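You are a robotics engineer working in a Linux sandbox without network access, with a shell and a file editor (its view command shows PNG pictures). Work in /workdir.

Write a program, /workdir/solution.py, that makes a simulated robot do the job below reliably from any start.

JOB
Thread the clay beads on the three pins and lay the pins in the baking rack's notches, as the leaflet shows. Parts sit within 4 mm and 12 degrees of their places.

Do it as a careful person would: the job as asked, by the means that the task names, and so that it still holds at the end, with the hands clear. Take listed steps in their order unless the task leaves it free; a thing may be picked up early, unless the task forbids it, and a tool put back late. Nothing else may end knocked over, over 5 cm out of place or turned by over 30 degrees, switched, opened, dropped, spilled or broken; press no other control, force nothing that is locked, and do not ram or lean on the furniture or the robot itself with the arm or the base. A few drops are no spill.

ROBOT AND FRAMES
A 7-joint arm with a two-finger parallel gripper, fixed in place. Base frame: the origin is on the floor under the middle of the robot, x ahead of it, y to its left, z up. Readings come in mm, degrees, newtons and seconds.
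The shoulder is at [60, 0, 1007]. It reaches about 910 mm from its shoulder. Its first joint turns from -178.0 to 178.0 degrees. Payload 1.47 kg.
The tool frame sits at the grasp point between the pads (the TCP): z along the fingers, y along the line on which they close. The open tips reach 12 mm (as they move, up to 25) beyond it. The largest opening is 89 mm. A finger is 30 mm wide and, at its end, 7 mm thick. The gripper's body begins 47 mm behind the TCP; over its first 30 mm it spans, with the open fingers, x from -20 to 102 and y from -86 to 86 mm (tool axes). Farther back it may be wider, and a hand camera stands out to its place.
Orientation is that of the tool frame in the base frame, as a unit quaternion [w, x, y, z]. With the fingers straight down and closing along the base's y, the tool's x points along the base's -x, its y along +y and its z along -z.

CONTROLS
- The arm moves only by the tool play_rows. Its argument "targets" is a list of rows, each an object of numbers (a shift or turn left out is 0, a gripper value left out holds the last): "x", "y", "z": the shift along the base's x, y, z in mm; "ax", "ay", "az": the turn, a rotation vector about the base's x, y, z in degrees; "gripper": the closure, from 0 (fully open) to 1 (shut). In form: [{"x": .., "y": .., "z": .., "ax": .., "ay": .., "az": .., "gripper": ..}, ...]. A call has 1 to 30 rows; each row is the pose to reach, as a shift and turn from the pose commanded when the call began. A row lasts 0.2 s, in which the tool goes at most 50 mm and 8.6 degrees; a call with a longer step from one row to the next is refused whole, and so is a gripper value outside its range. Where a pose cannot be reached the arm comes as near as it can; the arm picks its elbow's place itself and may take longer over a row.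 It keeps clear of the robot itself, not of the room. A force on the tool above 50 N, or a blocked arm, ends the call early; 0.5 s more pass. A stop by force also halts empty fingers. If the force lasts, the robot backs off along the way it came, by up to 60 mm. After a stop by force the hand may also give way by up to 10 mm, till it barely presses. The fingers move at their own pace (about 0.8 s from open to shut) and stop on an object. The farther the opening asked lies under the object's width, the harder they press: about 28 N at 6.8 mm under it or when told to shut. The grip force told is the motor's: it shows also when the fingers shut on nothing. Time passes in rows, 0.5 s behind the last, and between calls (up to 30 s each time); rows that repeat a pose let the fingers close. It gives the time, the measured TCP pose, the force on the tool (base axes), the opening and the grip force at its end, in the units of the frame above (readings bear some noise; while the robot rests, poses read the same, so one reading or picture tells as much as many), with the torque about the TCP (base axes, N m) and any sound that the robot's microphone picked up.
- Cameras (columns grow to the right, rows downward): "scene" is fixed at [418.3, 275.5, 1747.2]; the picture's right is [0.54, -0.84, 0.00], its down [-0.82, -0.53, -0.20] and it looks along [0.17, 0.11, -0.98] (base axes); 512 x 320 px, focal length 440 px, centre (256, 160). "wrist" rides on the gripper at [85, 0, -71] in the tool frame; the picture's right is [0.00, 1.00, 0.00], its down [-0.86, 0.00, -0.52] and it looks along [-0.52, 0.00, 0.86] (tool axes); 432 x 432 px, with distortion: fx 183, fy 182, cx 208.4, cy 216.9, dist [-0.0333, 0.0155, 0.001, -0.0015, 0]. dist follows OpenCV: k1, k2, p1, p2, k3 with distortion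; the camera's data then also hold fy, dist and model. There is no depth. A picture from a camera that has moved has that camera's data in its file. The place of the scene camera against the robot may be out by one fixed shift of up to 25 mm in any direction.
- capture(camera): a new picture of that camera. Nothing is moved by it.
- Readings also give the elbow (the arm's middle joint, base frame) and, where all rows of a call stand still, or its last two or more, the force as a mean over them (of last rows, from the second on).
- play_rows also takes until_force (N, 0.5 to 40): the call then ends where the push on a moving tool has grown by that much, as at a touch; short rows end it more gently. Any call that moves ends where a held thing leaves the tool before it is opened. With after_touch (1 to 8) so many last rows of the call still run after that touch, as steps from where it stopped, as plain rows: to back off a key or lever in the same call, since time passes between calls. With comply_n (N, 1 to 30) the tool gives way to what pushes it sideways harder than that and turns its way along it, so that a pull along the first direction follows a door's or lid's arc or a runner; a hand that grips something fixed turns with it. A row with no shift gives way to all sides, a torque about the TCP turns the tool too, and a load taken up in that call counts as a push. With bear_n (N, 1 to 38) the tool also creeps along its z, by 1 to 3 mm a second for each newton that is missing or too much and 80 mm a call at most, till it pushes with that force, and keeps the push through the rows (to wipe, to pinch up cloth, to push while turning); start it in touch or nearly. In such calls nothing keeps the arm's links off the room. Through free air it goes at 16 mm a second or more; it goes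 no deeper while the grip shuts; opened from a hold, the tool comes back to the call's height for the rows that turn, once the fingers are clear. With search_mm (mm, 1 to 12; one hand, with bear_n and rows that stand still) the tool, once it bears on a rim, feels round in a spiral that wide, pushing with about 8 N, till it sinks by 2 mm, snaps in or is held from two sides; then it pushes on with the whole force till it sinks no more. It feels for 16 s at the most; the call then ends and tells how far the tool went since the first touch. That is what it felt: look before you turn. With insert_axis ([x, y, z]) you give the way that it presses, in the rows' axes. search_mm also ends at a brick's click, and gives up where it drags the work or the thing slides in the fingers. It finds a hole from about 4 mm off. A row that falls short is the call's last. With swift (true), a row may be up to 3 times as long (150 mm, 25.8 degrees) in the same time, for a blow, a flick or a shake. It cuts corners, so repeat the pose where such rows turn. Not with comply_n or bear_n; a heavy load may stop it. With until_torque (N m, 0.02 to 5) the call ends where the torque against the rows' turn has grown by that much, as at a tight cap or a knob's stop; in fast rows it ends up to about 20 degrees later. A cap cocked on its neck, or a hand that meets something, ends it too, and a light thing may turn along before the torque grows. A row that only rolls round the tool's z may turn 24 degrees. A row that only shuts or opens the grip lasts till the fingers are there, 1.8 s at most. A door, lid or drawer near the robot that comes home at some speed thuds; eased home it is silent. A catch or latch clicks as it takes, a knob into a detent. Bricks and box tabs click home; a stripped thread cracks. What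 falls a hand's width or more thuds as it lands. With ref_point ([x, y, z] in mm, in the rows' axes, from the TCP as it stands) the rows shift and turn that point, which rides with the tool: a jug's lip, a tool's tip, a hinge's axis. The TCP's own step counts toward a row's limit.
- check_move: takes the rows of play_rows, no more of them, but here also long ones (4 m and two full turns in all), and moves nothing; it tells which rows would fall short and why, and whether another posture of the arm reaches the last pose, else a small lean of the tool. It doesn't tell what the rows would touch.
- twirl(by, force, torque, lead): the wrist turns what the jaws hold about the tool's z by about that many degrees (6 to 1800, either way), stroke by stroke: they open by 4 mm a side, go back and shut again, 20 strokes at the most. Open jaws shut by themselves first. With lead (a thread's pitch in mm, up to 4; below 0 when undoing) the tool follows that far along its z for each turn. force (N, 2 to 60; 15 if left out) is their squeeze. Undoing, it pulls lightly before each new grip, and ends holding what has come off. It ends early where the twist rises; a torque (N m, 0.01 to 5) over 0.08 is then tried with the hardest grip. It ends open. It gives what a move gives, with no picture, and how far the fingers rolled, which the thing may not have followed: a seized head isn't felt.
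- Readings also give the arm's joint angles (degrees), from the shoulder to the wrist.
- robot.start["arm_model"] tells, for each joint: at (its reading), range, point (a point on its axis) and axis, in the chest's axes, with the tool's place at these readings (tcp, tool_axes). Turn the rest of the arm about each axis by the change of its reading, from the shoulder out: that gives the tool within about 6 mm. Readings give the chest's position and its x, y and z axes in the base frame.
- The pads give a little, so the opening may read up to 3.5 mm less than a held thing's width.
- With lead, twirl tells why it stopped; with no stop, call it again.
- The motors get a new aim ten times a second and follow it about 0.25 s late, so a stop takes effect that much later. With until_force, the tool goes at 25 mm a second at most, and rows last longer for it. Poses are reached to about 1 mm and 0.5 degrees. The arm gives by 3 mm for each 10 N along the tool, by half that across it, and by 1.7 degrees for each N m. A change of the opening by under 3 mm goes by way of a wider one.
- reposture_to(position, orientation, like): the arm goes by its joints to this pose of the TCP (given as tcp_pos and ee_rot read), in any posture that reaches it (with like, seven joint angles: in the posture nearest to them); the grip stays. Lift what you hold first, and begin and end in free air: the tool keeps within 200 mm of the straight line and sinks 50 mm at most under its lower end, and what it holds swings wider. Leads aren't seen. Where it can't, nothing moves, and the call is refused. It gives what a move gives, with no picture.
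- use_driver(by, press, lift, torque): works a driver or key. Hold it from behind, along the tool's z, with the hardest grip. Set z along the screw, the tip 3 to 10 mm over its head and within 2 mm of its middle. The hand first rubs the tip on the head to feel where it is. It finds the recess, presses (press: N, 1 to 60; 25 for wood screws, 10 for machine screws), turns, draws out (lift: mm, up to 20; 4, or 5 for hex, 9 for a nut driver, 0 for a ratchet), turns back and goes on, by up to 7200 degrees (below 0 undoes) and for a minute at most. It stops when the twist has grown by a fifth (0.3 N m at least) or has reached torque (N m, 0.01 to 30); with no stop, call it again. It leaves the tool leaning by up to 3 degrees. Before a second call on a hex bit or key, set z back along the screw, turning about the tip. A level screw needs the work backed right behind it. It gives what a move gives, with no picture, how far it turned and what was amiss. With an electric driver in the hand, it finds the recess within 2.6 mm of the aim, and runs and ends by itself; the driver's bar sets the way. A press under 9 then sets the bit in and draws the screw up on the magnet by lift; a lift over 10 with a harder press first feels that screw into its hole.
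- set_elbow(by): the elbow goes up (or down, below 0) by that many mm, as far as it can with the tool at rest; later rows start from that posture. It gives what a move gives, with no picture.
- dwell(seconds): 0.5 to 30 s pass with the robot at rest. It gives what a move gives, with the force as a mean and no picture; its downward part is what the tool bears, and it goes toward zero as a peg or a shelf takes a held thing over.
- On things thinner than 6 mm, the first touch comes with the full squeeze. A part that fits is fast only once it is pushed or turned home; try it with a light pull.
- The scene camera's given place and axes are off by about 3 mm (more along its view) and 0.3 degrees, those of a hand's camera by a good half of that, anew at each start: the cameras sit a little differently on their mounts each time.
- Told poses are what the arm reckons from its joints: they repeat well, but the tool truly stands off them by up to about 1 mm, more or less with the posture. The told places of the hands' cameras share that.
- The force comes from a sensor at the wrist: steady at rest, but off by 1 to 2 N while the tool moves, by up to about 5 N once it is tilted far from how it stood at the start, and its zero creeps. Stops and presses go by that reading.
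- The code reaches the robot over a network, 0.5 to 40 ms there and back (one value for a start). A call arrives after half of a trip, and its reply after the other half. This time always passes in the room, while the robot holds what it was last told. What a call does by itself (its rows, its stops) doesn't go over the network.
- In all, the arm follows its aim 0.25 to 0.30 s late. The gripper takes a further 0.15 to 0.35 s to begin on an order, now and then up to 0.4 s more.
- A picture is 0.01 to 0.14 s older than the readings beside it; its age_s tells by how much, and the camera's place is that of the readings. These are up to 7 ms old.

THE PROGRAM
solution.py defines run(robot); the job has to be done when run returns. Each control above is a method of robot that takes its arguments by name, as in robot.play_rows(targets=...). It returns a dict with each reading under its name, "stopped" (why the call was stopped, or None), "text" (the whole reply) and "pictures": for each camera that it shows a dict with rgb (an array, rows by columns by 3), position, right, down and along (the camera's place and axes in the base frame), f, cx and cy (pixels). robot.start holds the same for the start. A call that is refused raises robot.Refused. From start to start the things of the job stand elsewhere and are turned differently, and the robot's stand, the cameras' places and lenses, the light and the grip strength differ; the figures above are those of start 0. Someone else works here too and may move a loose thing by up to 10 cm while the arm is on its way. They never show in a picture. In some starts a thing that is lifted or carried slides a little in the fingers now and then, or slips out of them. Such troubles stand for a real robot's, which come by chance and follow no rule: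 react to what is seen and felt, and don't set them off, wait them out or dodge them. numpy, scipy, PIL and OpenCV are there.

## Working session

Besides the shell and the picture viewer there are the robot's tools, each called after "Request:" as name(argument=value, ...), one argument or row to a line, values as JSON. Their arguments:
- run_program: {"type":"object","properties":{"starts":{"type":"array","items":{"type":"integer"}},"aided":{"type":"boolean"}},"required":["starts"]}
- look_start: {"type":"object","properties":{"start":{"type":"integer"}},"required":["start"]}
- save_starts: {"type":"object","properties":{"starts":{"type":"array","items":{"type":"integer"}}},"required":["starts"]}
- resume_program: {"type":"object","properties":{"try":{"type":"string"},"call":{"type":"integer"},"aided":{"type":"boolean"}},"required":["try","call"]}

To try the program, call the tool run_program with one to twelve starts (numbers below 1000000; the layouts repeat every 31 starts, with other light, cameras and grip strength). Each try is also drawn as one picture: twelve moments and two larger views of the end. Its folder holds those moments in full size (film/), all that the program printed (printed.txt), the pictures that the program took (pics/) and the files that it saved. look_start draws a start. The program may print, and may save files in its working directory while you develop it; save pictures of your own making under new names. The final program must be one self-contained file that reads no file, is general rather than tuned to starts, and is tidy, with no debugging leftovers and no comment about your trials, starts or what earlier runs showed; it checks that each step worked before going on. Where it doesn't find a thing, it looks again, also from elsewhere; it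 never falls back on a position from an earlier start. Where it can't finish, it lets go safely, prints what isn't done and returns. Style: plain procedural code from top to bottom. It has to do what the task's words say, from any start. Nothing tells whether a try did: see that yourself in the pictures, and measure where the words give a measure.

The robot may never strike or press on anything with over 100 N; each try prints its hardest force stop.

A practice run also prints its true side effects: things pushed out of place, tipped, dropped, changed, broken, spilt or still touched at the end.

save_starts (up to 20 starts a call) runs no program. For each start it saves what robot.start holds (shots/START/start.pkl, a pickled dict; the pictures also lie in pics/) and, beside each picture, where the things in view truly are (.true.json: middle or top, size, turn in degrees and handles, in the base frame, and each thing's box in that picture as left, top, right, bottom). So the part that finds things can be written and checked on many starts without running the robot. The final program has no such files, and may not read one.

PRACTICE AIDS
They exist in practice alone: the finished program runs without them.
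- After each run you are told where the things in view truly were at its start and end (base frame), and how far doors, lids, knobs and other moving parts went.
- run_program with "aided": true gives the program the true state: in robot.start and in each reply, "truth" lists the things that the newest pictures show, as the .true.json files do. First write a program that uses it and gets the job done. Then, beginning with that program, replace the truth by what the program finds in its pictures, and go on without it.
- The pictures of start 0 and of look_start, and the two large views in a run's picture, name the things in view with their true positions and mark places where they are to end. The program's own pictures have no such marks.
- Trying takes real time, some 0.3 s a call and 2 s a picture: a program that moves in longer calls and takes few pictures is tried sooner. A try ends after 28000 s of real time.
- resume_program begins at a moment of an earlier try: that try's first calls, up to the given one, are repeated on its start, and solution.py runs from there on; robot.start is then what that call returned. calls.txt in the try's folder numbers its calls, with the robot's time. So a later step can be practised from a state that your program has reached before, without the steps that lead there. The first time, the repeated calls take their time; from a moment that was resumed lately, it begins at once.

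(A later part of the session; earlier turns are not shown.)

Request:
run_program(
  starts=[217,218,219,220,221,222,223,224,225,226,227,228],
)

```text
start 217: the program ran to its end; ended at 551 s after 391 calls; force stops 0; side effects: none; picture: runs/039_start217/film.png
truly, at the start (base frame, mm): steel baking rack middle [431.0, 343.0, 763.0], turned -163.0 degrees; baking pin middle [384.0, 568.0, 818.0], turned -66.0 degrees; red clay bead middle [581.0, 268.0, 750.0], turned -149.0 degrees; white clay bead middle [698.0, 221.0, 750.0], turned 45.0 degrees; red clay bead middle [619.0, 455.0, 750.0], turned -33.0 degrees; baking pin middle [430.0, 588.0, 818.0], turned -66.0 degrees; blue clay bead middle [635.0, 396.0, 750.0], turned 122.0 degrees; yellow clay bead middle [586.0, 191.0, 750.0], turned 166.0 degrees; green clay bead middle [569.0, 449.0, 750.0], turned -55.0 degrees; baking pin middle [476.0, 608.0, 818.0], turned -66.0 degrees; orange clay bead middle [701.0, 168.0, 750.0], turned -60.0 degrees; purple clay bead middle [733.0, 201.0, 750.0], turned 62.0 degrees; white clay bead middle [523.0, 432.0, 750.0], turned 93.0 degrees; drilled pin block middle [430.0, 588.0, 754.0], turned -66.0 degrees; dark green clay log middle [235.0, 671.0, 760.0], turned -65.0 degrees; medium red clay log middle [331.0, 695.0, 760.0], turned 85.0 degrees
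truly, at the end (base frame, mm): steel baking rack middle [431.0, 343.0, 763.0], turned -163.0 degrees; baking pin middle [457.0, 299.0, 774.0], turned 107.0 degrees; red clay bead middle [436.0, 397.0, 773.0], turned -73.0 degrees; white clay bead middle [413.0, 389.0, 773.0], turned 107.0 degrees; red clay bead middle [394.0, 384.0, 773.0], turned 107.0 degrees; baking pin middle [442.0, 346.0, 774.0], turned 107.0 degrees; blue clay bead middle [450.0, 349.0, 773.0], turned -73.0 degrees; yellow clay bead middle [428.0, 341.0, 773.0], turned -73.0 degrees; green clay bead middle [409.0, 336.0, 773.0], turned 107.0 degrees; baking pin middle [427.0, 394.0, 774.0], turned 107.0 degrees; orange clay bead middle [465.0, 301.0, 773.0], turned 107.0 degrees; purple clay bead middle [442.0, 294.0, 773.0], turned -73.0 degrees; white clay bead middle [423.0, 289.0, 773.0], turned 107.0 degrees; drilled pin block middle [430.0, 589.0, 754.0], turned -66.0 degrees
Done: the pin with orange, purple, white in its notches
Done: the pin with blue, yellow, green in its notches
Done: the pin with red, white, red in its notches

start 218: the program ran to its end; ended at 668 s after 493 calls; force stops 0; side effects: none; picture: runs/039_start218/film.png
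truly, at the start (base frame, mm): steel baking rack middle [619.0, -270.0, 763.0], turned -97.0 degrees; baking pin middle [617.0, -144.0, 818.0], turned -80.0 degrees; red clay bead middle [492.0, -302.0, 750.0], turned -164.0 degrees; white clay bead middle [677.0, -382.0, 750.0], turned 3.0 degrees; red clay bead middle [378.0, -309.0, 750.0], turned 95.0 degrees; baking pin middle [667.0, -135.0, 818.0], turned -80.0 degrees; blue clay bead middle [416.0, -548.0, 750.0], turned -122.0 degrees; yellow clay bead middle [520.0, -455.0, 750.0], turned -159.0 degrees; green clay bead middle [744.0, -336.0, 750.0], turned -97.0 degrees; baking pin middle [716.0, -126.0, 818.0], turned -80.0 degrees; orange clay bead middle [667.0, -508.0, 750.0], turned 27.0 degrees; purple clay bead middle [611.0, -403.0, 750.0], turned 48.0 degrees; white clay bead middle [500.0, -387.0, 750.0], turned 2.0 degrees; dark green clay log middle [541.0, 109.0, 760.0], turned -110.0 degrees; small red clay log middle [513.0, 208.0, 760.0], turned -35.0 degrees; curved blue clay log middle [626.0, 136.0, 760.0], turned -165.0 degrees
truly, at the end (base frame, mm): steel baking rack middle [619.0, -269.0, 763.0], turned -97.0 degrees; baking pin middle [670.0, -263.0, 774.0], turned 172.0 degrees; red clay bead middle [567.0, -285.0, 773.0], turned 173.0 degrees; white clay bead middle [665.0, -297.0, 773.0], turned 172.0 degrees; red clay bead middle [572.0, -241.0, 773.0], turned -7.0 degrees; baking pin middle [621.0, -257.0, 774.0], turned 173.0 degrees; blue clay bead middle [621.0, -250.0, 773.0], turned 173.0 degrees; yellow clay bead middle [619.0, -273.0, 773.0], turned 173.0 degrees; green clay bead middle [616.0, -293.0, 773.0], turned 173.0 degrees; baking pin middle [571.0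, -250.0, 774.0], turned 173.0 degrees; orange clay bead middle [671.0, -254.0, 773.0], turned -7.0 degrees; purple clay bead middle [668.0, -277.0, 773.0], turned -8.0 degrees; white clay bead middle [569.0, -265.0, 773.0], turned 173.0 degrees; drilled pin block middle [667.0, -135.0, 754.0], turned -80.0 degrees; medium red clay log middle [625.0, 58.0, 760.0], turned 40.0 degrees; dark green clay log middle [541.0, 109.0, 760.0], turned -110.0 degrees
Done: the pin with orange, purple, white in its notches
Done: the pin with blue, yellow, green in its notches
Done: the pin with red, white, red in its notches

start 219: the program ran to its end; ended at 584 s after 450 calls; force stops 0; side effects: none; picture: runs/039_start219/film.png
truly, at the start (base frame, mm): steel baking rack middle [610.0, 63.0, 763.0], turned -95.0 degrees; baking pin middle [572.0, 165.0, 818.0], turned -90.0 degrees; red clay bead middle [569.0, -53.0, 750.0], turned -141.0 degrees; white clay bead middle [622.0, -66.0, 750.0], turned 169.0 degrees; red clay bead middle [627.0, 236.0, 750.0], turned 107.0 degrees; baking pin middle [622.0, 165.0, 818.0], turned -90.0 degrees; blue clay bead middle [648.0, -24.0, 750.0], turned 136.0 degrees; yellow clay bead middle [421.0, -203.0, 750.0], turned -93.0 degrees; green clay bead middle [555.0, -106.0, 750.0], turned -129.0 degrees; baking pin middle [672.0, 165.0, 818.0], turned -90.0 degrees; orange clay bead middle [471.0, 109.0, 750.0], turned 16.0 degrees; purple clay bead middle [463.0, 8.0, 750.0], turned 173.0 degrees; white clay bead middle [694.0, -210.0, 750.0], turned 2.0 degrees; drilled pin block middle [622.0, 165.0, 754.0], turned -90.0 degrees; bead leaflet middle [835.0, 36.0, 873.0], turned -85.0 degrees
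truly, at the end (base frame, mm): steel baking rack middle [610.0, 66.0, 763.0], turned -95.0 degrees; baking pin middle [661.0, 71.0, 774.0], turned 175.0 degrees; red clay bead middle [559.0, 46.0, 773.0], turned 175.0 degrees; white clay bead middle [560.0, 66.0, 773.0], turned -5.0 degrees; red clay bead middle [562.0, 91.0, 773.0], turned -5.0 degrees; baking pin middle [611.0, 76.0, 774.0], turned 175.0 degrees; blue clay bead middle [612.0, 85.0, 773.0], turned -5.0 degrees; yellow clay bead middle [609.0, 62.0, 773.0], turned 175.0 degrees; green clay bead middle [607.0, 42.0, 773.0], turned 175.0 degrees; baking pin middle [562.0, 82.0, 774.0], turned 175.0 degrees; orange clay bead middle [662.0, 80.0, 773.0], turned 175.0 degrees; purple clay bead middle [660.0, 56.0, 773.0], turned -5.0 degrees; white clay bead middle [658.0, 36.0, 773.0], turned 175.0 degrees; drilled pin block middle [622.0, 165.0, 754.0], turned -90.0 degrees; bead leaflet middle [835.0, 36.0, 873.0], turned -85.0 degrees
Done: the pin with orange, purple, white in its notches
Done: the pin with blue, yellow, green in its notches
Done: the pin with red, white, red in its notches

start 220: the program ran to its end; ended at 539 s after 401 calls; force stops 0; side effects: none; picture: runs/039_start220/film.png
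truly, at the start (base frame, mm): steel baking rack middle [494.0, -244.0, 763.0], turned 88.0 degrees; baking pin middle [622.0, 1.0, 818.0], turned -111.0 degrees; red clay bead middle [650.0, -199.0, 750.0], turned -1.0 degrees; white clay bead middle [480.0, -115.0, 750.0], turned 158.0 degrees; red clay bead middle [523.0, -99.0, 750.0], turned -119.0 degrees; baking pin middle [669.0, -17.0, 818.0], turned -111.0 degrees; blue clay bead middle [561.0, -399.0, 750.0], turned -106.0 degrees; yellow clay bead middle [599.0, -476.0, 750.0], turned 18.0 degrees; green clay bead middle [623.0, -435.0, 750.0], turned 98.0 degrees; baking pin middle [716.0, -35.0, 818.0], turned -111.0 degrees; orange clay bead middle [702.0, -405.0, 750.0], turned 91.0 degrees; purple clay bead middle [651.0, -137.0, 750.0], turned 114.0 degrees; white clay bead middle [705.0, -176.0, 750.0], turned 134.0 degrees; dark green clay log middle [541.0, 209.0, 760.0], turned -110.0 degrees; small red clay log middle [512.0, 308.0, 760.0], turned -35.0 degrees; medium red clay log middle [625.0, 158.0, 760.0], turned 40.0 degrees
truly, at the end (base frame, mm): steel baking rack middle [494.0, -244.0, 763.0], turned 88.0 degrees; baking pin middle [444.0, -254.0, 774.0], turned -2.0 degrees; red clay bead middle [544.0, -222.0, 773.0], turned -2.0 degrees; white clay bead middle [543.0, -242.0, 773.0], turned 178.0 degrees; red clay bead middle [542.0, -266.0, 773.0], turned -2.0 degrees; baking pin middle [493.0, -256.0, 774.0], turned -2.0 degrees; blue clay bead middle [493.0, -265.0, 773.0], turned -2.0 degrees; yellow clay bead middle [493.0, -241.0, 773.0], turned 178.0 degrees; green clay bead middle [494.0, -221.0, 773.0], turned 178.0 degrees; baking pin middle [543.0, -258.0,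 774.0], turned -2.0 degrees; orange clay bead middle [443.0, -263.0, 773.0], turned 178.0 degrees; purple clay bead middle [444.0, -239.0, 773.0], turned 178.0 degrees; white clay bead middle [445.0, -219.0, 773.0], turned 178.0 degrees; drilled pin block middle [669.0, -17.0, 754.0], turned -111.0 degrees; bead leaflet middle [876.0, -185.0, 873.0], turned -90.0 degrees; medium red clay log middle [625.0, 158.0, 760.0], turned 40.0 degrees
Done: the pin with orange, purple, white in its notches
Done: the pin with blue, yellow, green in its notches
Done: the pin with red, white, red in its notches

start 221: the program ran to its end; ended at 564 s after 424 calls; force stops 0; side effects: none; picture: runs/039_start221/film.png
truly, at the start (base frame, mm): steel baking rack middle [632.0, -218.0, 763.0], turned -21.0 degrees; baking pin middle [566.0, 9.0, 818.0], turned -93.0 degrees; red clay bead middle [593.0, -65.0, 750.0], turned 28.0 degrees; white clay bead middle [414.0, -131.0, 750.0], turned -133.0 degrees; red clay bead middle [679.0, -407.0, 750.0], turned 90.0 degrees; baking pin middle [616.0, 6.0, 818.0], turned -93.0 degrees; blue clay bead middle [477.0, -233.0, 750.0], turned 148.0 degrees; yellow clay bead middle [466.0, -99.0, 750.0], turned 144.0 degrees; green clay bead middle [744.0, -237.0, 750.0], turned 73.0 degrees; baking pin middle [666.0, 4.0, 818.0], turned -93.0 degrees; orange clay bead middle [613.0, -400.0, 750.0], turned 14.0 degrees; purple clay bead middle [558.0, -441.0, 750.0], turned 56.0 degrees; white clay bead middle [461.0, -432.0, 750.0], turned -142.0 degrees; dark green clay log middle [541.0, 209.0, 760.0], turned -110.0 degrees; drilled pin block middle [616.0, 6.0, 754.0], turned -93.0 degrees; medium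 red clay log middle [625.0, 158.0, 760.0], turned 40.0 degrees
truly, at the end (base frame, mm): steel baking rack middle [632.0, -218.0, 763.0], turned -21.0 degrees; baking pin middle [638.0, -167.0, 774.0], turned -111.0 degrees; red clay bead middle [636.0, -274.0, 773.0], turned -111.0 degrees; white clay bead middle [618.0, -267.0, 773.0], turned -111.0 degrees; red clay bead middle [595.0, -258.0, 773.0], turned 69.0 degrees; baking pin middle [621.0, -214.0, 774.0], turned -111.0 degrees; blue clay bead middle [612.0, -211.0, 773.0], turned 69.0 degrees; yellow clay bead middle [634.0, -219.0, 773.0], turned 69.0 degrees; green clay bead middle [654.0, -226.0, 773.0], turned 69.0 degrees; baking pin middle [603.0, -261.0, 774.0], turned -111.0 degrees; orange clay bead middle [630.0, -164.0, 773.0], turned 69.0 degrees; purple clay bead middle [653.0, -173.0, 773.0], turned 69.0 degrees; white clay bead middle [671.0, -180.0, 773.0], turned -111.0 degrees; drilled pin block middle [616.0, 6.0, 754.0], turned -93.0 degrees; bead leaflet middle [879.0, -210.0, 873.0], turned -90.0 degrees; medium red clay log middle [625.0, 158.0, 760.0], turned 40.0 degrees
Done: the pin with orange, purple, white in its notches
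Done: the pin with blue, yellow, green in its notches
Done: the pin with red, white, red in its notches

start 222: the program ran to its end; ended at 537 s after 413 calls; force stops 0; side effects: none; picture: runs/039_start222/film.png
truly, at the start (base frame, mm): steel baking rack middle [606.0, -107.0, 763.0], turned 72.0 degrees; baking pin middle [605.0, 48.0, 818.0], turned -103.0 degrees; red clay bead middle [770.0, -227.0, 750.0], turned -129.0 degrees; white clay bead middle [641.0, -365.0, 750.0], turned 3.0 degrees; red clay bead middle [782.0, -113.0, 750.0], turned -130.0 degrees; baking pin middle [653.0, 36.0, 818.0], turned -103.0 degrees; blue clay bead middle [618.0, -325.0, 750.0], turned -136.0 degrees; yellow clay bead middle [437.0, -168.0, 750.0], turned -92.0 degrees; green clay bead middle [739.0, -159.0, 750.0], turned 164.0 degrees; baking pin middle [702.0, 25.0, 818.0], turned -103.0 degrees; orange clay bead middle [686.0, -226.0, 750.0], turned 58.0 degrees; purple clay bead middle [561.0, -212.0, 750.0], turned 47.0 degrees; white clay bead middle [679.0, -314.0, 750.0], turned 0.0 degrees; dark green clay log middle [591.0, 258.0, 760.0], turned -110.0 degrees; small red clay log middle [563.0, 358.0, 760.0], turned -35.0 degrees; medium red clay log middle [675.0, 207.0, 760.0], turned 40.0 degrees
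truly, at the end (base frame, mm): steel baking rack middle [606.0, -107.0, 763.0], turned 72.0 degrees; baking pin middle [556.0, -102.0, 774.0], turned -18.0 degrees; red clay bead middle [648.0, -142.0, 773.0], turned -18.0 degrees; white clay bead middle [656.0, -119.0, 773.0], turned -18.0 degrees; red clay bead middle [662.0, -100.0, 773.0], turned -18.0 degrees; baking pin middle [604.0, -118.0, 774.0], turned -18.0 degrees; blue clay bead middle [601.0, -126.0, 773.0], turned -18.0 degrees; yellow clay bead middle [609.0, -103.0, 773.0], turned -18.0 degrees; green clay bead middle [615.0, -84.0, 773.0], turned 162.0 degrees; baking pin middle [651.0, -134.0, 774.0], turned -18.0 degrees; orange clay bead middle [553.0, -111.0, 773.0], turned 162.0 degrees; purple clay bead middle [561.0, -88.0, 773.0], turned 162.0 degrees; white clay bead middle [567.0, -69.0, 773.0], turned -18.0 degrees; drilled pin block middle [654.0, 37.0, 754.0], turned -103.0 degrees
Done: the pin with orange, purple, white in its notches
Done: the pin with blue, yellow, green in its notches
Done: the pin with red, white, red in its notches

start 223: the program ran to its end; ended at 568 s after 444 calls; force stops 0; side effects: none; picture: runs/039_start223/film.png
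truly, at the start (base frame, mm): steel baking rack middle [608.0, -221.0, 763.0], turned 167.0 degrees; baking pin middle [579.0, -73.0, 818.0], turned -63.0 degrees; red clay bead middle [464.0, -132.0, 750.0], turned 34.0 degrees; white clay bead middle [580.0, -348.0, 750.0], turned -153.0 degrees; red clay bead middle [376.0, -121.0, 750.0], turned -92.0 degrees; baking pin middle [624.0, -50.0, 818.0], turned -63.0 degrees; blue clay bead middle [485.0, -233.0, 750.0], turned 92.0 degrees; yellow clay bead middle [419.0, -309.0, 750.0], turned 94.0 degrees; green clay bead middle [562.0, -412.0, 750.0], turned -140.0 degrees; baking pin middle [668.0, -28.0, 818.0], turned -63.0 degrees; orange clay bead middle [640.0, -385.0, 750.0], turned 150.0 degrees; purple clay bead middle [505.0, -45.0, 750.0], turned -18.0 degrees; white clay bead middle [502.0, -333.0, 750.0], turned -40.0 degrees
truly, at the end (base frame, mm): steel baking rack middle [608.0, -221.0, 763.0], turned 167.0 degrees; baking pin middle [608.0, -273.0, 774.0], turned 77.0 degrees; red clay bead middle [638.0, -177.0, 773.0], turned -103.0 degrees; white clay bead middle [616.0, -172.0, 773.0], turned 77.0 degrees; red clay bead middle [596.0, -168.0, 773.0], turned 77.0 degrees; baking pin middle [620.0, -224.0, 774.0], turned 77.0 degrees; blue clay bead middle [629.0, -226.0, 773.0], turned -103.0 degrees; yellow clay bead middle [605.0, -221.0, 773.0], turned -103.0 degrees; green clay bead middle [585.0, -216.0, 773.0], turned 77.0 degrees; baking pin middle [631.0, -176.0, 774.0], turned 77.0 degrees; orange clay bead middle [617.0, -275.0, 773.0], turned -103.0 degrees; purple clay bead middle [593.0, -270.0, 773.0], turned -103.0 degrees; white clay bead middle [573.0, -265.0,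 773.0], turned 78.0 degrees; drilled pin block middle [624.0, -50.0, 754.0], turned -63.0 degrees; bead leaflet middle [853.0, -146.0, 873.0], turned -89.0 degrees; medium red clay log middle [625.0, 158.0, 760.0], turned 40.0 degrees
Done: the pin with orange, purple, white in its notches
Done: the pin with blue, yellow, green in its notches
Done: the pin with red, white, red in its notches

start 224: the program ran to its end; ended at 645 s after 481 calls; force stops 0; side effects: none; picture: runs/039_start224/film.png
truly, at the start (base frame, mm): steel baking rack middle [581.0, -122.0, 763.0], turned -179.0 degrees; baking pin middle [564.0, 58.0, 818.0], turned -96.0 degrees; red clay bead middle [394.0, -242.0, 750.0], turned -105.0 degrees; white clay bead middle [669.0, -282.0, 750.0], turned -77.0 degrees; red clay bead middle [433.0, -162.0, 750.0], turned 39.0 degrees; baking pin middle [614.0, 53.0, 818.0], turned -96.0 degrees; blue clay bead middle [680.0, -58.0, 750.0], turned 54.0 degrees; yellow clay bead middle [664.0, -351.0, 750.0], turned 110.0 degrees; green clay bead middle [533.0, -289.0, 750.0], turned 176.0 degrees; baking pin middle [664.0, 48.0, 818.0], turned -96.0 degrees; orange clay bead middle [605.0, -432.0, 750.0], turned -49.0 degrees; purple clay bead middle [607.0, -274.0, 750.0], turned -25.0 degrees; white clay bead middle [693.0, -124.0, 750.0], turned -134.0 degrees; dark green clay log middle [541.0, 259.0, 760.0], turned -110.0 degrees; drilled pin block middle [614.0, 53.0, 754.0], turned -96.0 degrees; medium red clay log middle [625.0, 208.0, 760.0], turned 40.0 degrees
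truly, at the end (base frame, mm): steel baking rack middle [582.0, -122.0, 763.0], turned -179.0 degrees; baking pin middle [595.0, -172.0, 774.0], turned 91.0 degrees; red clay bead middle [459.0, -231.0, 750.0], turned 69.0 degrees; white clay bead middle [560.0, -172.0, 773.0], turned 91.0 degrees; red clay bead middle [494.0, -251.0, 750.0], turned -111.0 degrees; baking pin middle [594.0, -122.0, 774.0], turned 90.0 degrees; blue clay bead middle [603.0, -121.0, 773.0], turned -90.0 degrees; yellow clay bead middle [579.0, -122.0, 773.0], turned -90.0 degrees; green clay bead middle [558.0, -122.0, 773.0], turned 90.0 degrees; baking pin middle [467.0, -236.0, 749.0], turned -121.0 degrees; orange clay bead middle [604.0, -171.0, 773.0], turned 91.0 degrees; purple clay bead middle [580.0, -172.0, 773.0], turned 91.0 degrees; white clay bead middle [477.0, -241.0, 750.0], turned 63.0 degrees; drilled pin block middle [614.0, 53.0, 754.0], turned -96.0 degrees; bead leaflet middle [867.0, -178.0, 873.0], turned -90.0 degrees
Stopped: the pin does not go down into its notches
Done: the pin with orange, purple, white in its notches
Done: the pin with blue, yellow, green in its notches
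Not done: the pin with red, white, red in its notches

start 225: the program ran to its end; ended at 578 s after 422 calls; force stops 0; side effects: none; picture: runs/039_start225/film.png
truly, at the start (base frame, mm): steel baking rack middle [685.0, -132.0, 763.0], turned -77.0 degrees; baking pin middle [615.0, 2.0, 818.0], turned -64.0 degrees; red clay bead middle [629.0, -279.0, 750.0], turned -46.0 degrees; white clay bead middle [611.0, -341.0, 750.0], turned 152.0 degrees; red clay bead middle [805.0, -342.0, 750.0], turned 101.0 degrees; baking pin middle [660.0, 23.0, 818.0], turned -64.0 degrees; blue clay bead middle [698.0, -438.0, 750.0], turned 19.0 degrees; yellow clay bead middle [678.0, -290.0, 750.0], turned -84.0 degrees; green clay bead middle [600.0, -226.0, 750.0], turned -174.0 degrees; baking pin middle [705.0, 45.0, 818.0], turned -64.0 degrees; orange clay bead middle [730.0, -230.0, 750.0], turned 22.0 degrees; purple clay bead middle [493.0, -262.0, 750.0], turned -67.0 degrees; white clay bead middle [489.0, -178.0, 750.0], turned 132.0 degrees; drilled pin block middle [660.0, 23.0, 754.0], turned -64.0 degrees
truly, at the end (base frame, mm): steel baking rack middle [684.0, -132.0, 763.0], turned -77.0 degrees; baking pin middle [731.0, -108.0, 774.0], turned -167.0 degrees; red clay bead middle [632.0, -123.0, 773.0], turned -167.0 degrees; white clay bead middle [739.0, -143.0, 773.0], turned 13.0 degrees; red clay bead middle [642.0, -166.0, 773.0], turned 13.0 degrees; baking pin middle [682.0, -121.0, 774.0], turned -168.0 degrees; blue clay bead middle [680.0, -113.0, 773.0], turned 12.0 degrees; yellow clay bead middle [685.0, -136.0, 773.0], turned -168.0 degrees; green clay bead middle [689.0, -155.0, 773.0],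 turned 12.0 degrees; baking pin middle [633.0, -130.0, 774.0], turned -167.0 degrees; orange clay bead middle [729.0, -99.0, 773.0], turned 13.0 degrees; purple clay bead middle [734.0, -123.0, 773.0], turned -167.0 degrees; white clay bead middle [637.0, -146.0, 773.0], turned 13.0 degrees; drilled pin block middle [660.0, 24.0, 754.0], turned -64.0 degrees; bead leaflet middle [907.0, -86.0, 873.0], turned -91.0 degrees
Done: the pin with orange, purple, white in its notches
Done: the pin with blue, yellow, green in its notches
Done: the pin with red, white, red in its notches

start 226: the program ran to its end; ended at 656 s after 499 calls; force stops 0; side effects: none; picture: runs/039_start226/film.png
truly, at the start (base frame, mm): steel baking rack middle [701.0, -57.0, 763.0], turned -82.0 degrees; baking pin middle [661.0, 61.0, 818.0], turned -88.0 degrees; red clay bead middle [660.0, -220.0, 750.0], turned -27.0 degrees; white clay bead middle [568.0, 115.0, 750.0], turned 48.0 degrees; red clay bead middle [683.0, -173.0, 750.0], turned -137.0 degrees; baking pin middle [711.0, 63.0, 818.0], turned -88.0 degrees; blue clay bead middle [576.0, -7.0, 750.0], turned 19.0 degrees; yellow clay bead middle [485.0, -66.0, 750.0], turned -30.0 degrees; green clay bead middle [674.0, -305.0, 750.0], turned -84.0 degrees; baking pin middle [761.0, 64.0, 818.0], turned -88.0 degrees; orange clay bead middle [783.0, -240.0, 750.0], turned 20.0 degrees; purple clay bead middle [459.0, -198.0, 750.0], turned 173.0 degrees; white clay bead middle [614.0, -310.0, 750.0], turned 94.0 degrees; drilled pin block middle [711.0, 63.0, 754.0], turned -88.0 degrees
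truly, at the end (base frame, mm): steel baking rack middle [700.0, -51.0, 763.0], turned -81.0 degrees; baking pin middle [747.0, -33.0, 774.0], turned -171.0 degrees; red clay bead middle [654.0, -83.0, 773.0], turned -171.0 degrees; white clay bead middle [753.0, -68.0, 773.0], turned 8.0 degrees; red clay bead middle [647.0, -39.0, 773.0], turned 8.0 degrees; baking pin middle [698.0, -40.0, 774.0], turned -171.0 degrees; blue clay bead middle [697.0, -31.0, 773.0], turned -171.0 degrees; yellow clay bead middle [701.0, -56.0, 773.0], turned -171.0 degrees; green clay bead middle [704.0, -76.0, 773.0], turned -171.0 degrees; baking pin middle [649.0, -48.0, 774.0], turned -172.0 degrees; orange clay bead middle [746.0, -24.0, 773.0], turned 9.0 degrees; purple clay bead middle [750.0, -48.0, 773.0], turned -172.0 degrees; white clay bead middle [651.0, -63.0, 773.0], turned 9.0 degrees; drilled pin block middle [711.0, 63.0, 754.0], turned -88.0 degrees; bead leaflet middle [915.0, -4.0, 873.0], turned -90.0 degrees
Done: the pin with orange, purple, white in its notches
Done: the pin with blue, yellow, green in its notches
Done: the pin with red, white, red in its notches

start 227: the program ran to its end; ended at 558 s after 400 calls; force stops 0; side effects: none; picture: runs/039_start227/film.png
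truly, at the start (base frame, mm): steel baking rack middle [433.0, -82.0, 763.0], turned 144.0 degrees; baking pin middle [572.0, 85.0, 818.0], turned -76.0 degrees; red clay bead middle [626.0, -9.0, 750.0], turned 84.0 degrees; white clay bead middle [553.0, -189.0, 750.0], turned -119.0 degrees; red clay bead middle [668.0, -59.0, 750.0], turned -92.0 degrees; baking pin middle [621.0, 97.0, 818.0], turned -76.0 degrees; blue clay bead middle [598.0, -92.0, 750.0], turned 87.0 degrees; yellow clay bead middle [627.0, -276.0, 750.0], turned 113.0 degrees; green clay bead middle [676.0, -246.0, 750.0], turned -80.0 degrees; baking pin middle [669.0, 109.0, 818.0], turned -76.0 degrees; orange clay bead middle [739.0, -215.0, 750.0], turned -77.0 degrees; purple clay bead middle [692.0, -14.0, 750.0], turned 27.0 degrees; white clay bead middle [591.0, -332.0, 750.0], turned -90.0 degrees; drilled pin block middle [621.0, 97.0, 754.0], turned -76.0 degrees; medium red clay log middle [625.0, 258.0, 760.0], turned 40.0 degrees; dark green clay log middle [541.0, 309.0, 760.0], turned -110.0 degrees
truly, at the end (base frame, mm): steel baking rack middle [434.0, -83.0, 763.0], turned 144.0 degrees; baking pin middle [414.0, -130.0, 774.0], turned 53.0 degrees; red clay bead middle [480.0, -55.0, 773.0], turned -126.0 degrees; white clay bead middle [385.0, -109.0, 773.0], turned 53.0 degrees; red clay bead middle [443.0, -29.0, 773.0], turned 54.0 degrees; baking pin middle [444.0, -91.0, 774.0], turned 54.0 degrees; blue clay bead middle [451.0, -96.0, 773.0], turned -126.0 degrees; yellow clay bead middle [430.0, -81.0, 773.0], turned -126.0 degrees; green clay bead middle [414.0, -69.0, 773.0], turned 54.0 degrees; baking pin middle [473.0, -50.0, 774.0], turned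 54.0 degrees; orange clay bead middle [421.0, -135.0, 773.0], turned 53.0 degrees; purple clay bead middle [402.0, -121.0, 773.0], turned -127.0 degrees; white clay bead middle [460.0, -41.0, 773.0], turned 54.0 degrees; drilled pin block middle [621.0, 98.0, 754.0], turned -76.0 degrees; bead leaflet middle [876.0, -85.0, 873.0], turned -90.0 degrees
Done: the pin with orange, purple, white in its notches
Done: the pin with blue, yellow, green in its notches
Done: the pin with red, white, red in its notches

start 228: the program ran to its end; ended at 569 s after 417 calls; force stops 0; side effects: none; picture: runs/039_start228/film.png
truly, at the start (base frame, mm): steel baking rack middle [607.0, -209.0, 763.0], turned -99.0 degrees; baking pin middle [618.0, -10.0, 818.0], turned -72.0 degrees; red clay bead middle [515.0, -438.0, 750.0], turned 153.0 degrees; white clay bead middle [470.0, -281.0, 750.0], turned 63.0 degrees; red clay bead middle [706.0, -356.0, 750.0], turned 38.0 degrees; baking pin middle [665.0, 5.0, 818.0], turned -72.0 degrees; blue clay bead middle [741.0, -169.0, 750.0], turned 108.0 degrees; yellow clay bead middle [467.0, -192.0, 750.0], turned 151.0 degrees; green clay bead middle [542.0, -382.0, 750.0], turned -146.0 degrees; baking pin middle [713.0, 20.0, 818.0], turned -72.0 degrees; orange clay bead middle [493.0, -92.0, 750.0], turned -31.0 degrees; purple clay bead middle [613.0, -451.0, 750.0], turned -36.0 degrees; white clay bead middle [634.0, -91.0, 750.0], turned -173.0 degrees; dark green clay log middle [541.0, 209.0, 760.0], turned -110.0 degrees; small red clay log middle [512.0, 308.0, 760.0], turned -35.0 degrees; medium red clay log middle [625.0, 158.0, 760.0], turned 40.0 degrees
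truly, at the end (base frame, mm): steel baking rack middle [607.0, -209.0, 763.0], turned -99.0 degrees; baking pin middle [658.0, -205.0, 774.0], turned 171.0 degrees; red clay bead middle [561.0, -182.0, 773.0], turned -10.0 degrees; white clay bead middle [557.0, -205.0, 773.0], turned -10.0 degrees; red clay bead middle [554.0, -225.0, 773.0], turned -10.0 degrees; baking pin middle [609.0, -197.0, 774.0], turned 170.0 degrees; blue clay bead middle [611.0, -188.0, 773.0], turned -10.0 degrees; yellow clay bead middle [606.0, -212.0, 773.0], turned -10.0 degrees; green clay bead middle [603.0, -232.0, 773.0], turned 170.0 degrees; baking pin middle [560.0, -191.0, 774.0], turned 170.0 degrees; orange clay bead middle [660.0, -196.0, 773.0], turned 171.0 degrees; purple clay bead middle [656.0, -221.0, 773.0], turned 171.0 degrees; white clay bead middle [652.0, -241.0, 773.0], turned -9.0 degrees; drilled pin block middle [666.0, 5.0, 754.0], turned -73.0 degrees; bead leaflet middle [879.0, -217.0, 873.0], turned -89.0 degrees; medium red clay log middle [625.0, 158.0, 760.0], turned 40.0 degrees
Done: the pin with orange, purple, white in its notches
Done: the pin with blue, yellow, green in its notches
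Done: the pin with red, white, red in its notches
```

```bash
cd /workdir; ls runs/039_start224; tail -40 runs/039_start224/calls.txt; cat runs/039_start224/printed.txt | tail -30
```

```text
calls.txt
film
film.png
pics
printed.txt
solution.py
430 593.6 s reposture_to
431 596.0 s reposture_to
432 596.9 s reposture_to
433 597.9 s dwell
434 597.9 s capture
435 598.9 s play_rows
436 600.5 s play_rows
437 601.7 s play_rows
438 603.1 s play_rows
439 605.5 s reposture_to
440 606.5 s dwell
441 606.5 s capture
442 608.1 s reposture_to
443 609.0 s reposture_to
444 610.0 s dwell
445 610.0 s capture
446 611.8 s reposture_to
447 614.2 s reposture_to
448 616.0 s reposture_to
449 617.0 s dwell
450 617.0 s capture
451 618.0 s play_rows
452 619.6 s play_rows
453 620.8 s play_rows
454 622.2 s play_rows
455 624.5 s reposture_to
456 625.3 s reposture_to
457 626.3 s dwell
458 626.4 s capture
459 628.0 s reposture_to
460 629.0 s reposture_to
461 630.0 s dwell
462 630.0 s capture
463 632.6 s reposture_to
464 633.5 s reposture_to
465 635.7 s play_rows
466 639.5 s play_rows
467 640.9 s play_rows
468 643.3 s play_rows
469 645.2 s reposture_to
Stopped: the pin does not go down into its notches
Done: the pin with orange, purple, white in its notches
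Done: the pin with blue, yellow, green in its notches
Not done: the pin with red, white, red in its notches
```

```bash
cd /workdir; cat src/i_pins.py
```

```text
# ---------------------------------------------------------------- handling pins

def sight_rack(robot, notch):
    """Look at a pair of notches from the side of the handles and that of the tips, and note the rack's place."""
    for _ in range(5):
        rack, views = world["rack"], []
        across = wrap(2.0 * (rack[2] + 90.0 - outward(rack))) / 2.0
        for view in views_from(robot, from_place(rack, [(-65.0, notch, 0.0), (55.0, notch, 0.0)]), 185.0, across):
            if has_moved(view, "rack"):
                break
            views.append(view)
        if len(views) == 2:
            world["rack"] = fit_rack(views, rack)[0]
            log("rack", world["rack"], true_error("rack"))  # DEV
            return views
        find(robot, "rack")
    raise GiveUp("the rack cannot be made out")


def along_held_pin(lean, distance):
    """The point in the tool frame that far from the grip along a pin that was taken at this lean."""
    return PIN_HOLD + distance * np.array([-np.sin(np.radians(lean)), 0.0, np.cos(np.radians(lean))])


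def lay_poses(notch, lean):
    """Poses in which to let go of a pin that was taken at this lean. Some need it to pivot in the fingers."""
    poses, rolls = [], (0, 15, -15, 30, -30)
    for pivot, roll in [*itertools.product((0,), rolls), *itertools.product((10, 20, 30), rolls[:3])]:
        last_lean = lean - 90.0 + pivot
        seat = from_place(world["rack"], [PIN_GRIP_X + 0.15 * max(last_lean, 0.0), notch, LYING_AXIS])
        azimuth = outward(seat) + wrap(world["rack"][2] - outward(seat))
        poses.append(tool_pose(seat, PIN_HOLD, azimuth, last_lean, roll))
    return poses


def lay_way(notch, lean, pose):
    """The way down to such a pose: the wire first meets the handle's notch, and the fingers go round the other wall."""
    far_notch = from_place(world["rack"], [-RACK_WALL_X - 1.5, notch, LYING_AXIS])
    meeting = tool_pose(far_notch, along_held_pin(lean, PIN_GRIP_X + RACK_WALL_X + 1.5), *pose[3:])
    return [raised(meeting, 45.0), meeting, raised(pose, min(14.0, meeting[2] - pose[2])), pose]


def can_lay(notch, lean, hole):
    shape, boxes = hand_balls(PIN_OPENING), obstacles([hole, "rack"])
    return any(room_on(lay_way(notch, lean, pose), shape, boxes) > 2.0 and posture_for(pose, joint_angles()) is not None
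               for pose in lay_poses(notch, lean))


def take_pin(robot, hole, notch):
    """Draw a pin out of the block by the end of its wire. Gives the lean of the hand that holds it, or None."""
    def way_to(pose):
        return [shifted(pose, 25.0 * UP - 50.0 * heading(pose[3])), pose, raised(pose, 75.0)]

    sighted = sight_pin(robot, hole, 45.0)
    if sighted is None:
        raise GiveUp("the hand finds no way to the threaded pin")
    tip = sighted[0]
    leans = [lean for lean in (75.0, 70.0, 65.0) if can_lay(notch, lean, hole)]
    options = sorted(itertools.product(leans, range(-90, 91, 15)), key=lambda o: abs(o[1]) - 4.0 * o[0])
    poses = [tool_pose(tip - PIN_COVER * UP, PIN_HOLD, outward(tip) + aside, lean) for lean, aside in options]
    set_opening(robot, PIN_OPENING)
    pose = reach(robot, poses, way_to, 6.0, but=[hole])
    if pose is None:
        raise GiveUp("the hand finds no way to take the pin to its notches")
    if not (move(robot, [pose], step=5.0, touch=4.0) and grip(robot, 2.0, 6.0)):
        log("MISSED pin")  # DEV
        set_opening(robot, PIN_OPENING)
        move(robot, way_to(pose)[:1], step=10.0)
        return None
    move(robot, way_to(pose)[2:], step=12.0)
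    arm["load"] = balls(along_held_pin(pose[4], 20.0), along_held_pin(pose[4], 116.0), 9.0, 10)
    return pose[4]


def tip_pin(robot, lean):
    """In free air, tip the held pin till it is nearly level, its beads still resting on its collar."""
    azimuth = outward(arm["pose"])
    poses = [np.r_[SHOULDER[:2] + distance * heading(azimuth)[:2], TABLE + height, azimuth, lean - 75.0, 0.0]
             for height in (245.0, 290.0) for distance in (520.0, 460.0, 580.0)]
    if reach(robot, poses, lambda pose: [pose], WIDE_BERTH) is None:
        raise GiveUp("there is no room to turn the pin")


def lay_pin(robot, notch, lean):
    """Lay the held pin in its notches and let go of it."""
    for _ in range(5):
        pose = reach(robot, lay_poses(notch, lean), lambda pose: lay_way(notch, lean, pose), 5.0, ["rack"], PIN_OPENING)
        if pose is None:
            raise GiveUp("the hand finds no way to the rack's notches")
        if not has_moved(look(robot), "rack"):
            log("over", true_error("baking pin", from_place(world["rack"], [-13, notch, 79])))  # DEV
            above, *down = lay_way(notch, lean, pose)
            move(robot, [raised(above, -20.0)], step=12.0)
            if not move(robot, [raised(stop, 1.0) for stop in down], step=3.0, touch=4.0):
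                move(robot, [raised(pose, 1.0)], step=2.0, touch=5.0)
            log("LAY", arm["pose"][2] - pose[2], pose[4] + 90 - lean, pose[5])  # DEV
            if arm["pose"][2] < pose[2] + 6.0 and not has_moved(look(robot), "rack"):
                set_opening(robot, PIN_OPENING)
                world["laid"].append(notch)
                move(robot, [raised(pose, 20.0), above], step=15.0)
                return
            move(robot, [raised(pose, 20.0), above], step=12.0)
        sight_rack(robot, notch)
    raise GiveUp("the pin does not go down into its notches")


def move_pin(robot, hole, notch):
    """Take a threaded pin from the block to the rack."""
    colours = world["standing"][hole]
    for _ in range(6):
        sight_rack(robot, notch)
        try:
            lean = take_pin(robot, hole, notch)
            if lean is not None:
                del world["standing"][hole]
                tip_pin(robot, lean)
                lay_pin(robot, notch, lean)
                return
        except Slipped:
            print("The pin slipped out of the fingers.")
            log("SLIPPED pin", arm["reading"]["text"][:300])  # DEV
            world["standing"][hole] = colours
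        set_opening(robot, BEAD_OPENING)
    raise GiveUp("the fingers get no hold of the pin")


def measure_pin(robot, notch, colours):
    """How far a laid pin and its beads lie off their places along the rack, or None if they do not show there."""
    views = sight_rack(robot, notch)
    fits = [laid_beads(view, notch, colours) for view in views]
    shift, clearness = laid_handle(views[0], notch)
    log("laid", notch, shift, float(clearness), *[np.r_[xs, 10 * c] for xs, c in fits], true_laid(notch))  # DEV
    clear = sorted((xs for xs, score in fits if score > 0.4), key=np.ptp)
    if not clear:
        return None
    xs = np.mean([xs for xs in clear if np.abs(xs - clear[0]).max() < 3.5], axis=0)
    return (shift if clearness > 0.45 else xs[0] + 22.0), xs - BEAD_XS


def slide(robot, notch, x, width, change):
    """Grip a laid pin or its beads from above, at x, and shift that along the rack. Tells whether it was in reach."""
    point, along = from_place(world["rack"], [x, notch, LYING_AXIS]), change * heading(world["rack"][2])
    asides = sorted((wrap(world["rack"][2] + flip - outward(point)) for flip in (0.0, 180.0)), key=abs)
    poses = [tool_pose(point, np.array([0.0, 0.0, 19.0]), outward(point) + aside, lean, roll)
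             for lean in (0, 10, -10) for roll in (0, 10, -10, 20, -20) for aside in asides]
    pose = reach(robot, poses, lambda pose: [raised(pose, 40.0), pose, shifted(pose, along)], 5.0, but=["rack"])
    log("SLIDE", x, width, change)  # DEV
    if pose is not None and not has_moved(look(robot), "rack"):
        if move(robot, [pose], step=5.0, touch=4.0):
            set_opening(robot, width - 3.5)
            move(robot, [shifted(pose, along)], step=1.0, touch=6.0)
            set_opening(robot, RACK_OPENING)
        move(robot, [np.r_[arm["pose"][:2], raised(pose, 40.0)[2:]]], step=12.0)
    return pose is not None


def settle_pin(robot, notch, colours):
    """Shift a laid pin and its beads to where the leaflet shows them, and note whether all are seen to be there."""
    world["settled"].discard(notch)
    set_opening(robot, RACK_OPENING)
    for tries_left in range(5, -1, -1):
        found = measure_pin(robot, notch, colours)
        if found is None:
            found = measure_pin(robot, notch, colours)
        if found is None:
            raise GiveUp("a laid pin does not show in its notches")
        shift, misses = found
        first, pair = misses[0] - shift / 2.0, misses[1:].mean() - shift / 2.0
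        if tries_left == 0:
            break
        if not -0.5 < shift < 2.6:
            change = PIN_SHIFT - shift
            grips = ((np.mean(HANDLE_XS) - 1.0 + shift, 12.0), (57.5 - min(change, 0.0), 2.0 * WIRE_RADIUS))
            shifted_any = any(slide(robot, notch, x, width, change) for x, width in grips)
        elif abs(pair) > 1.3:
            middle = min(BEAD_XS[1:].mean() + misses[1:].mean(), 20.5 + min(pair, 0.0))
            shifted_any = slide(robot, notch, middle, 20.5, -pair)
        elif first > 2.0 or misses[0] < -2.3:
            shifted_any = slide(robot, notch, max(first, 0.0) - 20.5, 20.5, -first)
        else:
            break
        if not shifted_any:
            break
    if max(abs(shift), np.abs(misses).max()) < TOLERANCE:
        world["settled"].add(notch)


# ---------------------------------------------------------------- the job

def nearest_pin():
    """The hole of the standing pin that is nearest to the arm, so that no other is in the way."""
    return min(world["standing"], key=lambda y: np.linalg.norm(from_place(world["block"], [0, y, 0]) - SHOULDER))


def withdraw(robot):
    """Put down whatever the fingers still hold, and take the hand clear of everything."""
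    try:
        if arm["load"]:
            put_down(robot, PIN_HOLD, -8.0)
        elif arm["held"]:
            put_down(robot, bead_hold(arm["pose"][4]), arm["pose"][4])
        if "leaflet" in world and reach(robot, [rest_pose()], lambda pose: [pose], WIDE_BERTH) is None:
            move(robot, [raised(arm["pose"], 100.0)])
    except (GiveUp, robot.Refused) as trouble:
        print("The hand could not be taken clear:", trouble)


def run(robot):
    read_start(robot)
    world.clear()
    world.update(beads=[], standing={hole: [] for hole in HOLE_YS}, laid=[], settled=set())
    try:
        survey(robot)
        for notch, colours in LEAFLET:
            hole = nearest_pin()
            for colour in colours:
                add_bead(robot, hole, colour)
            move_pin(robot, hole, notch)
            settle_pin(robot, notch, colours)
        for notch, colours in LEAFLET[:-1]:
            settle_pin(robot, notch, colours)
    except (GiveUp, robot.Refused) as trouble:
        print("Stopped:", trouble)
    withdraw(robot)
    for notch, colours in LEAFLET:
        state = "Done" if notch in world["settled"] else "Not done"
        print(f"{state}: the pin with {', '.join(colours)} in its notches")
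```

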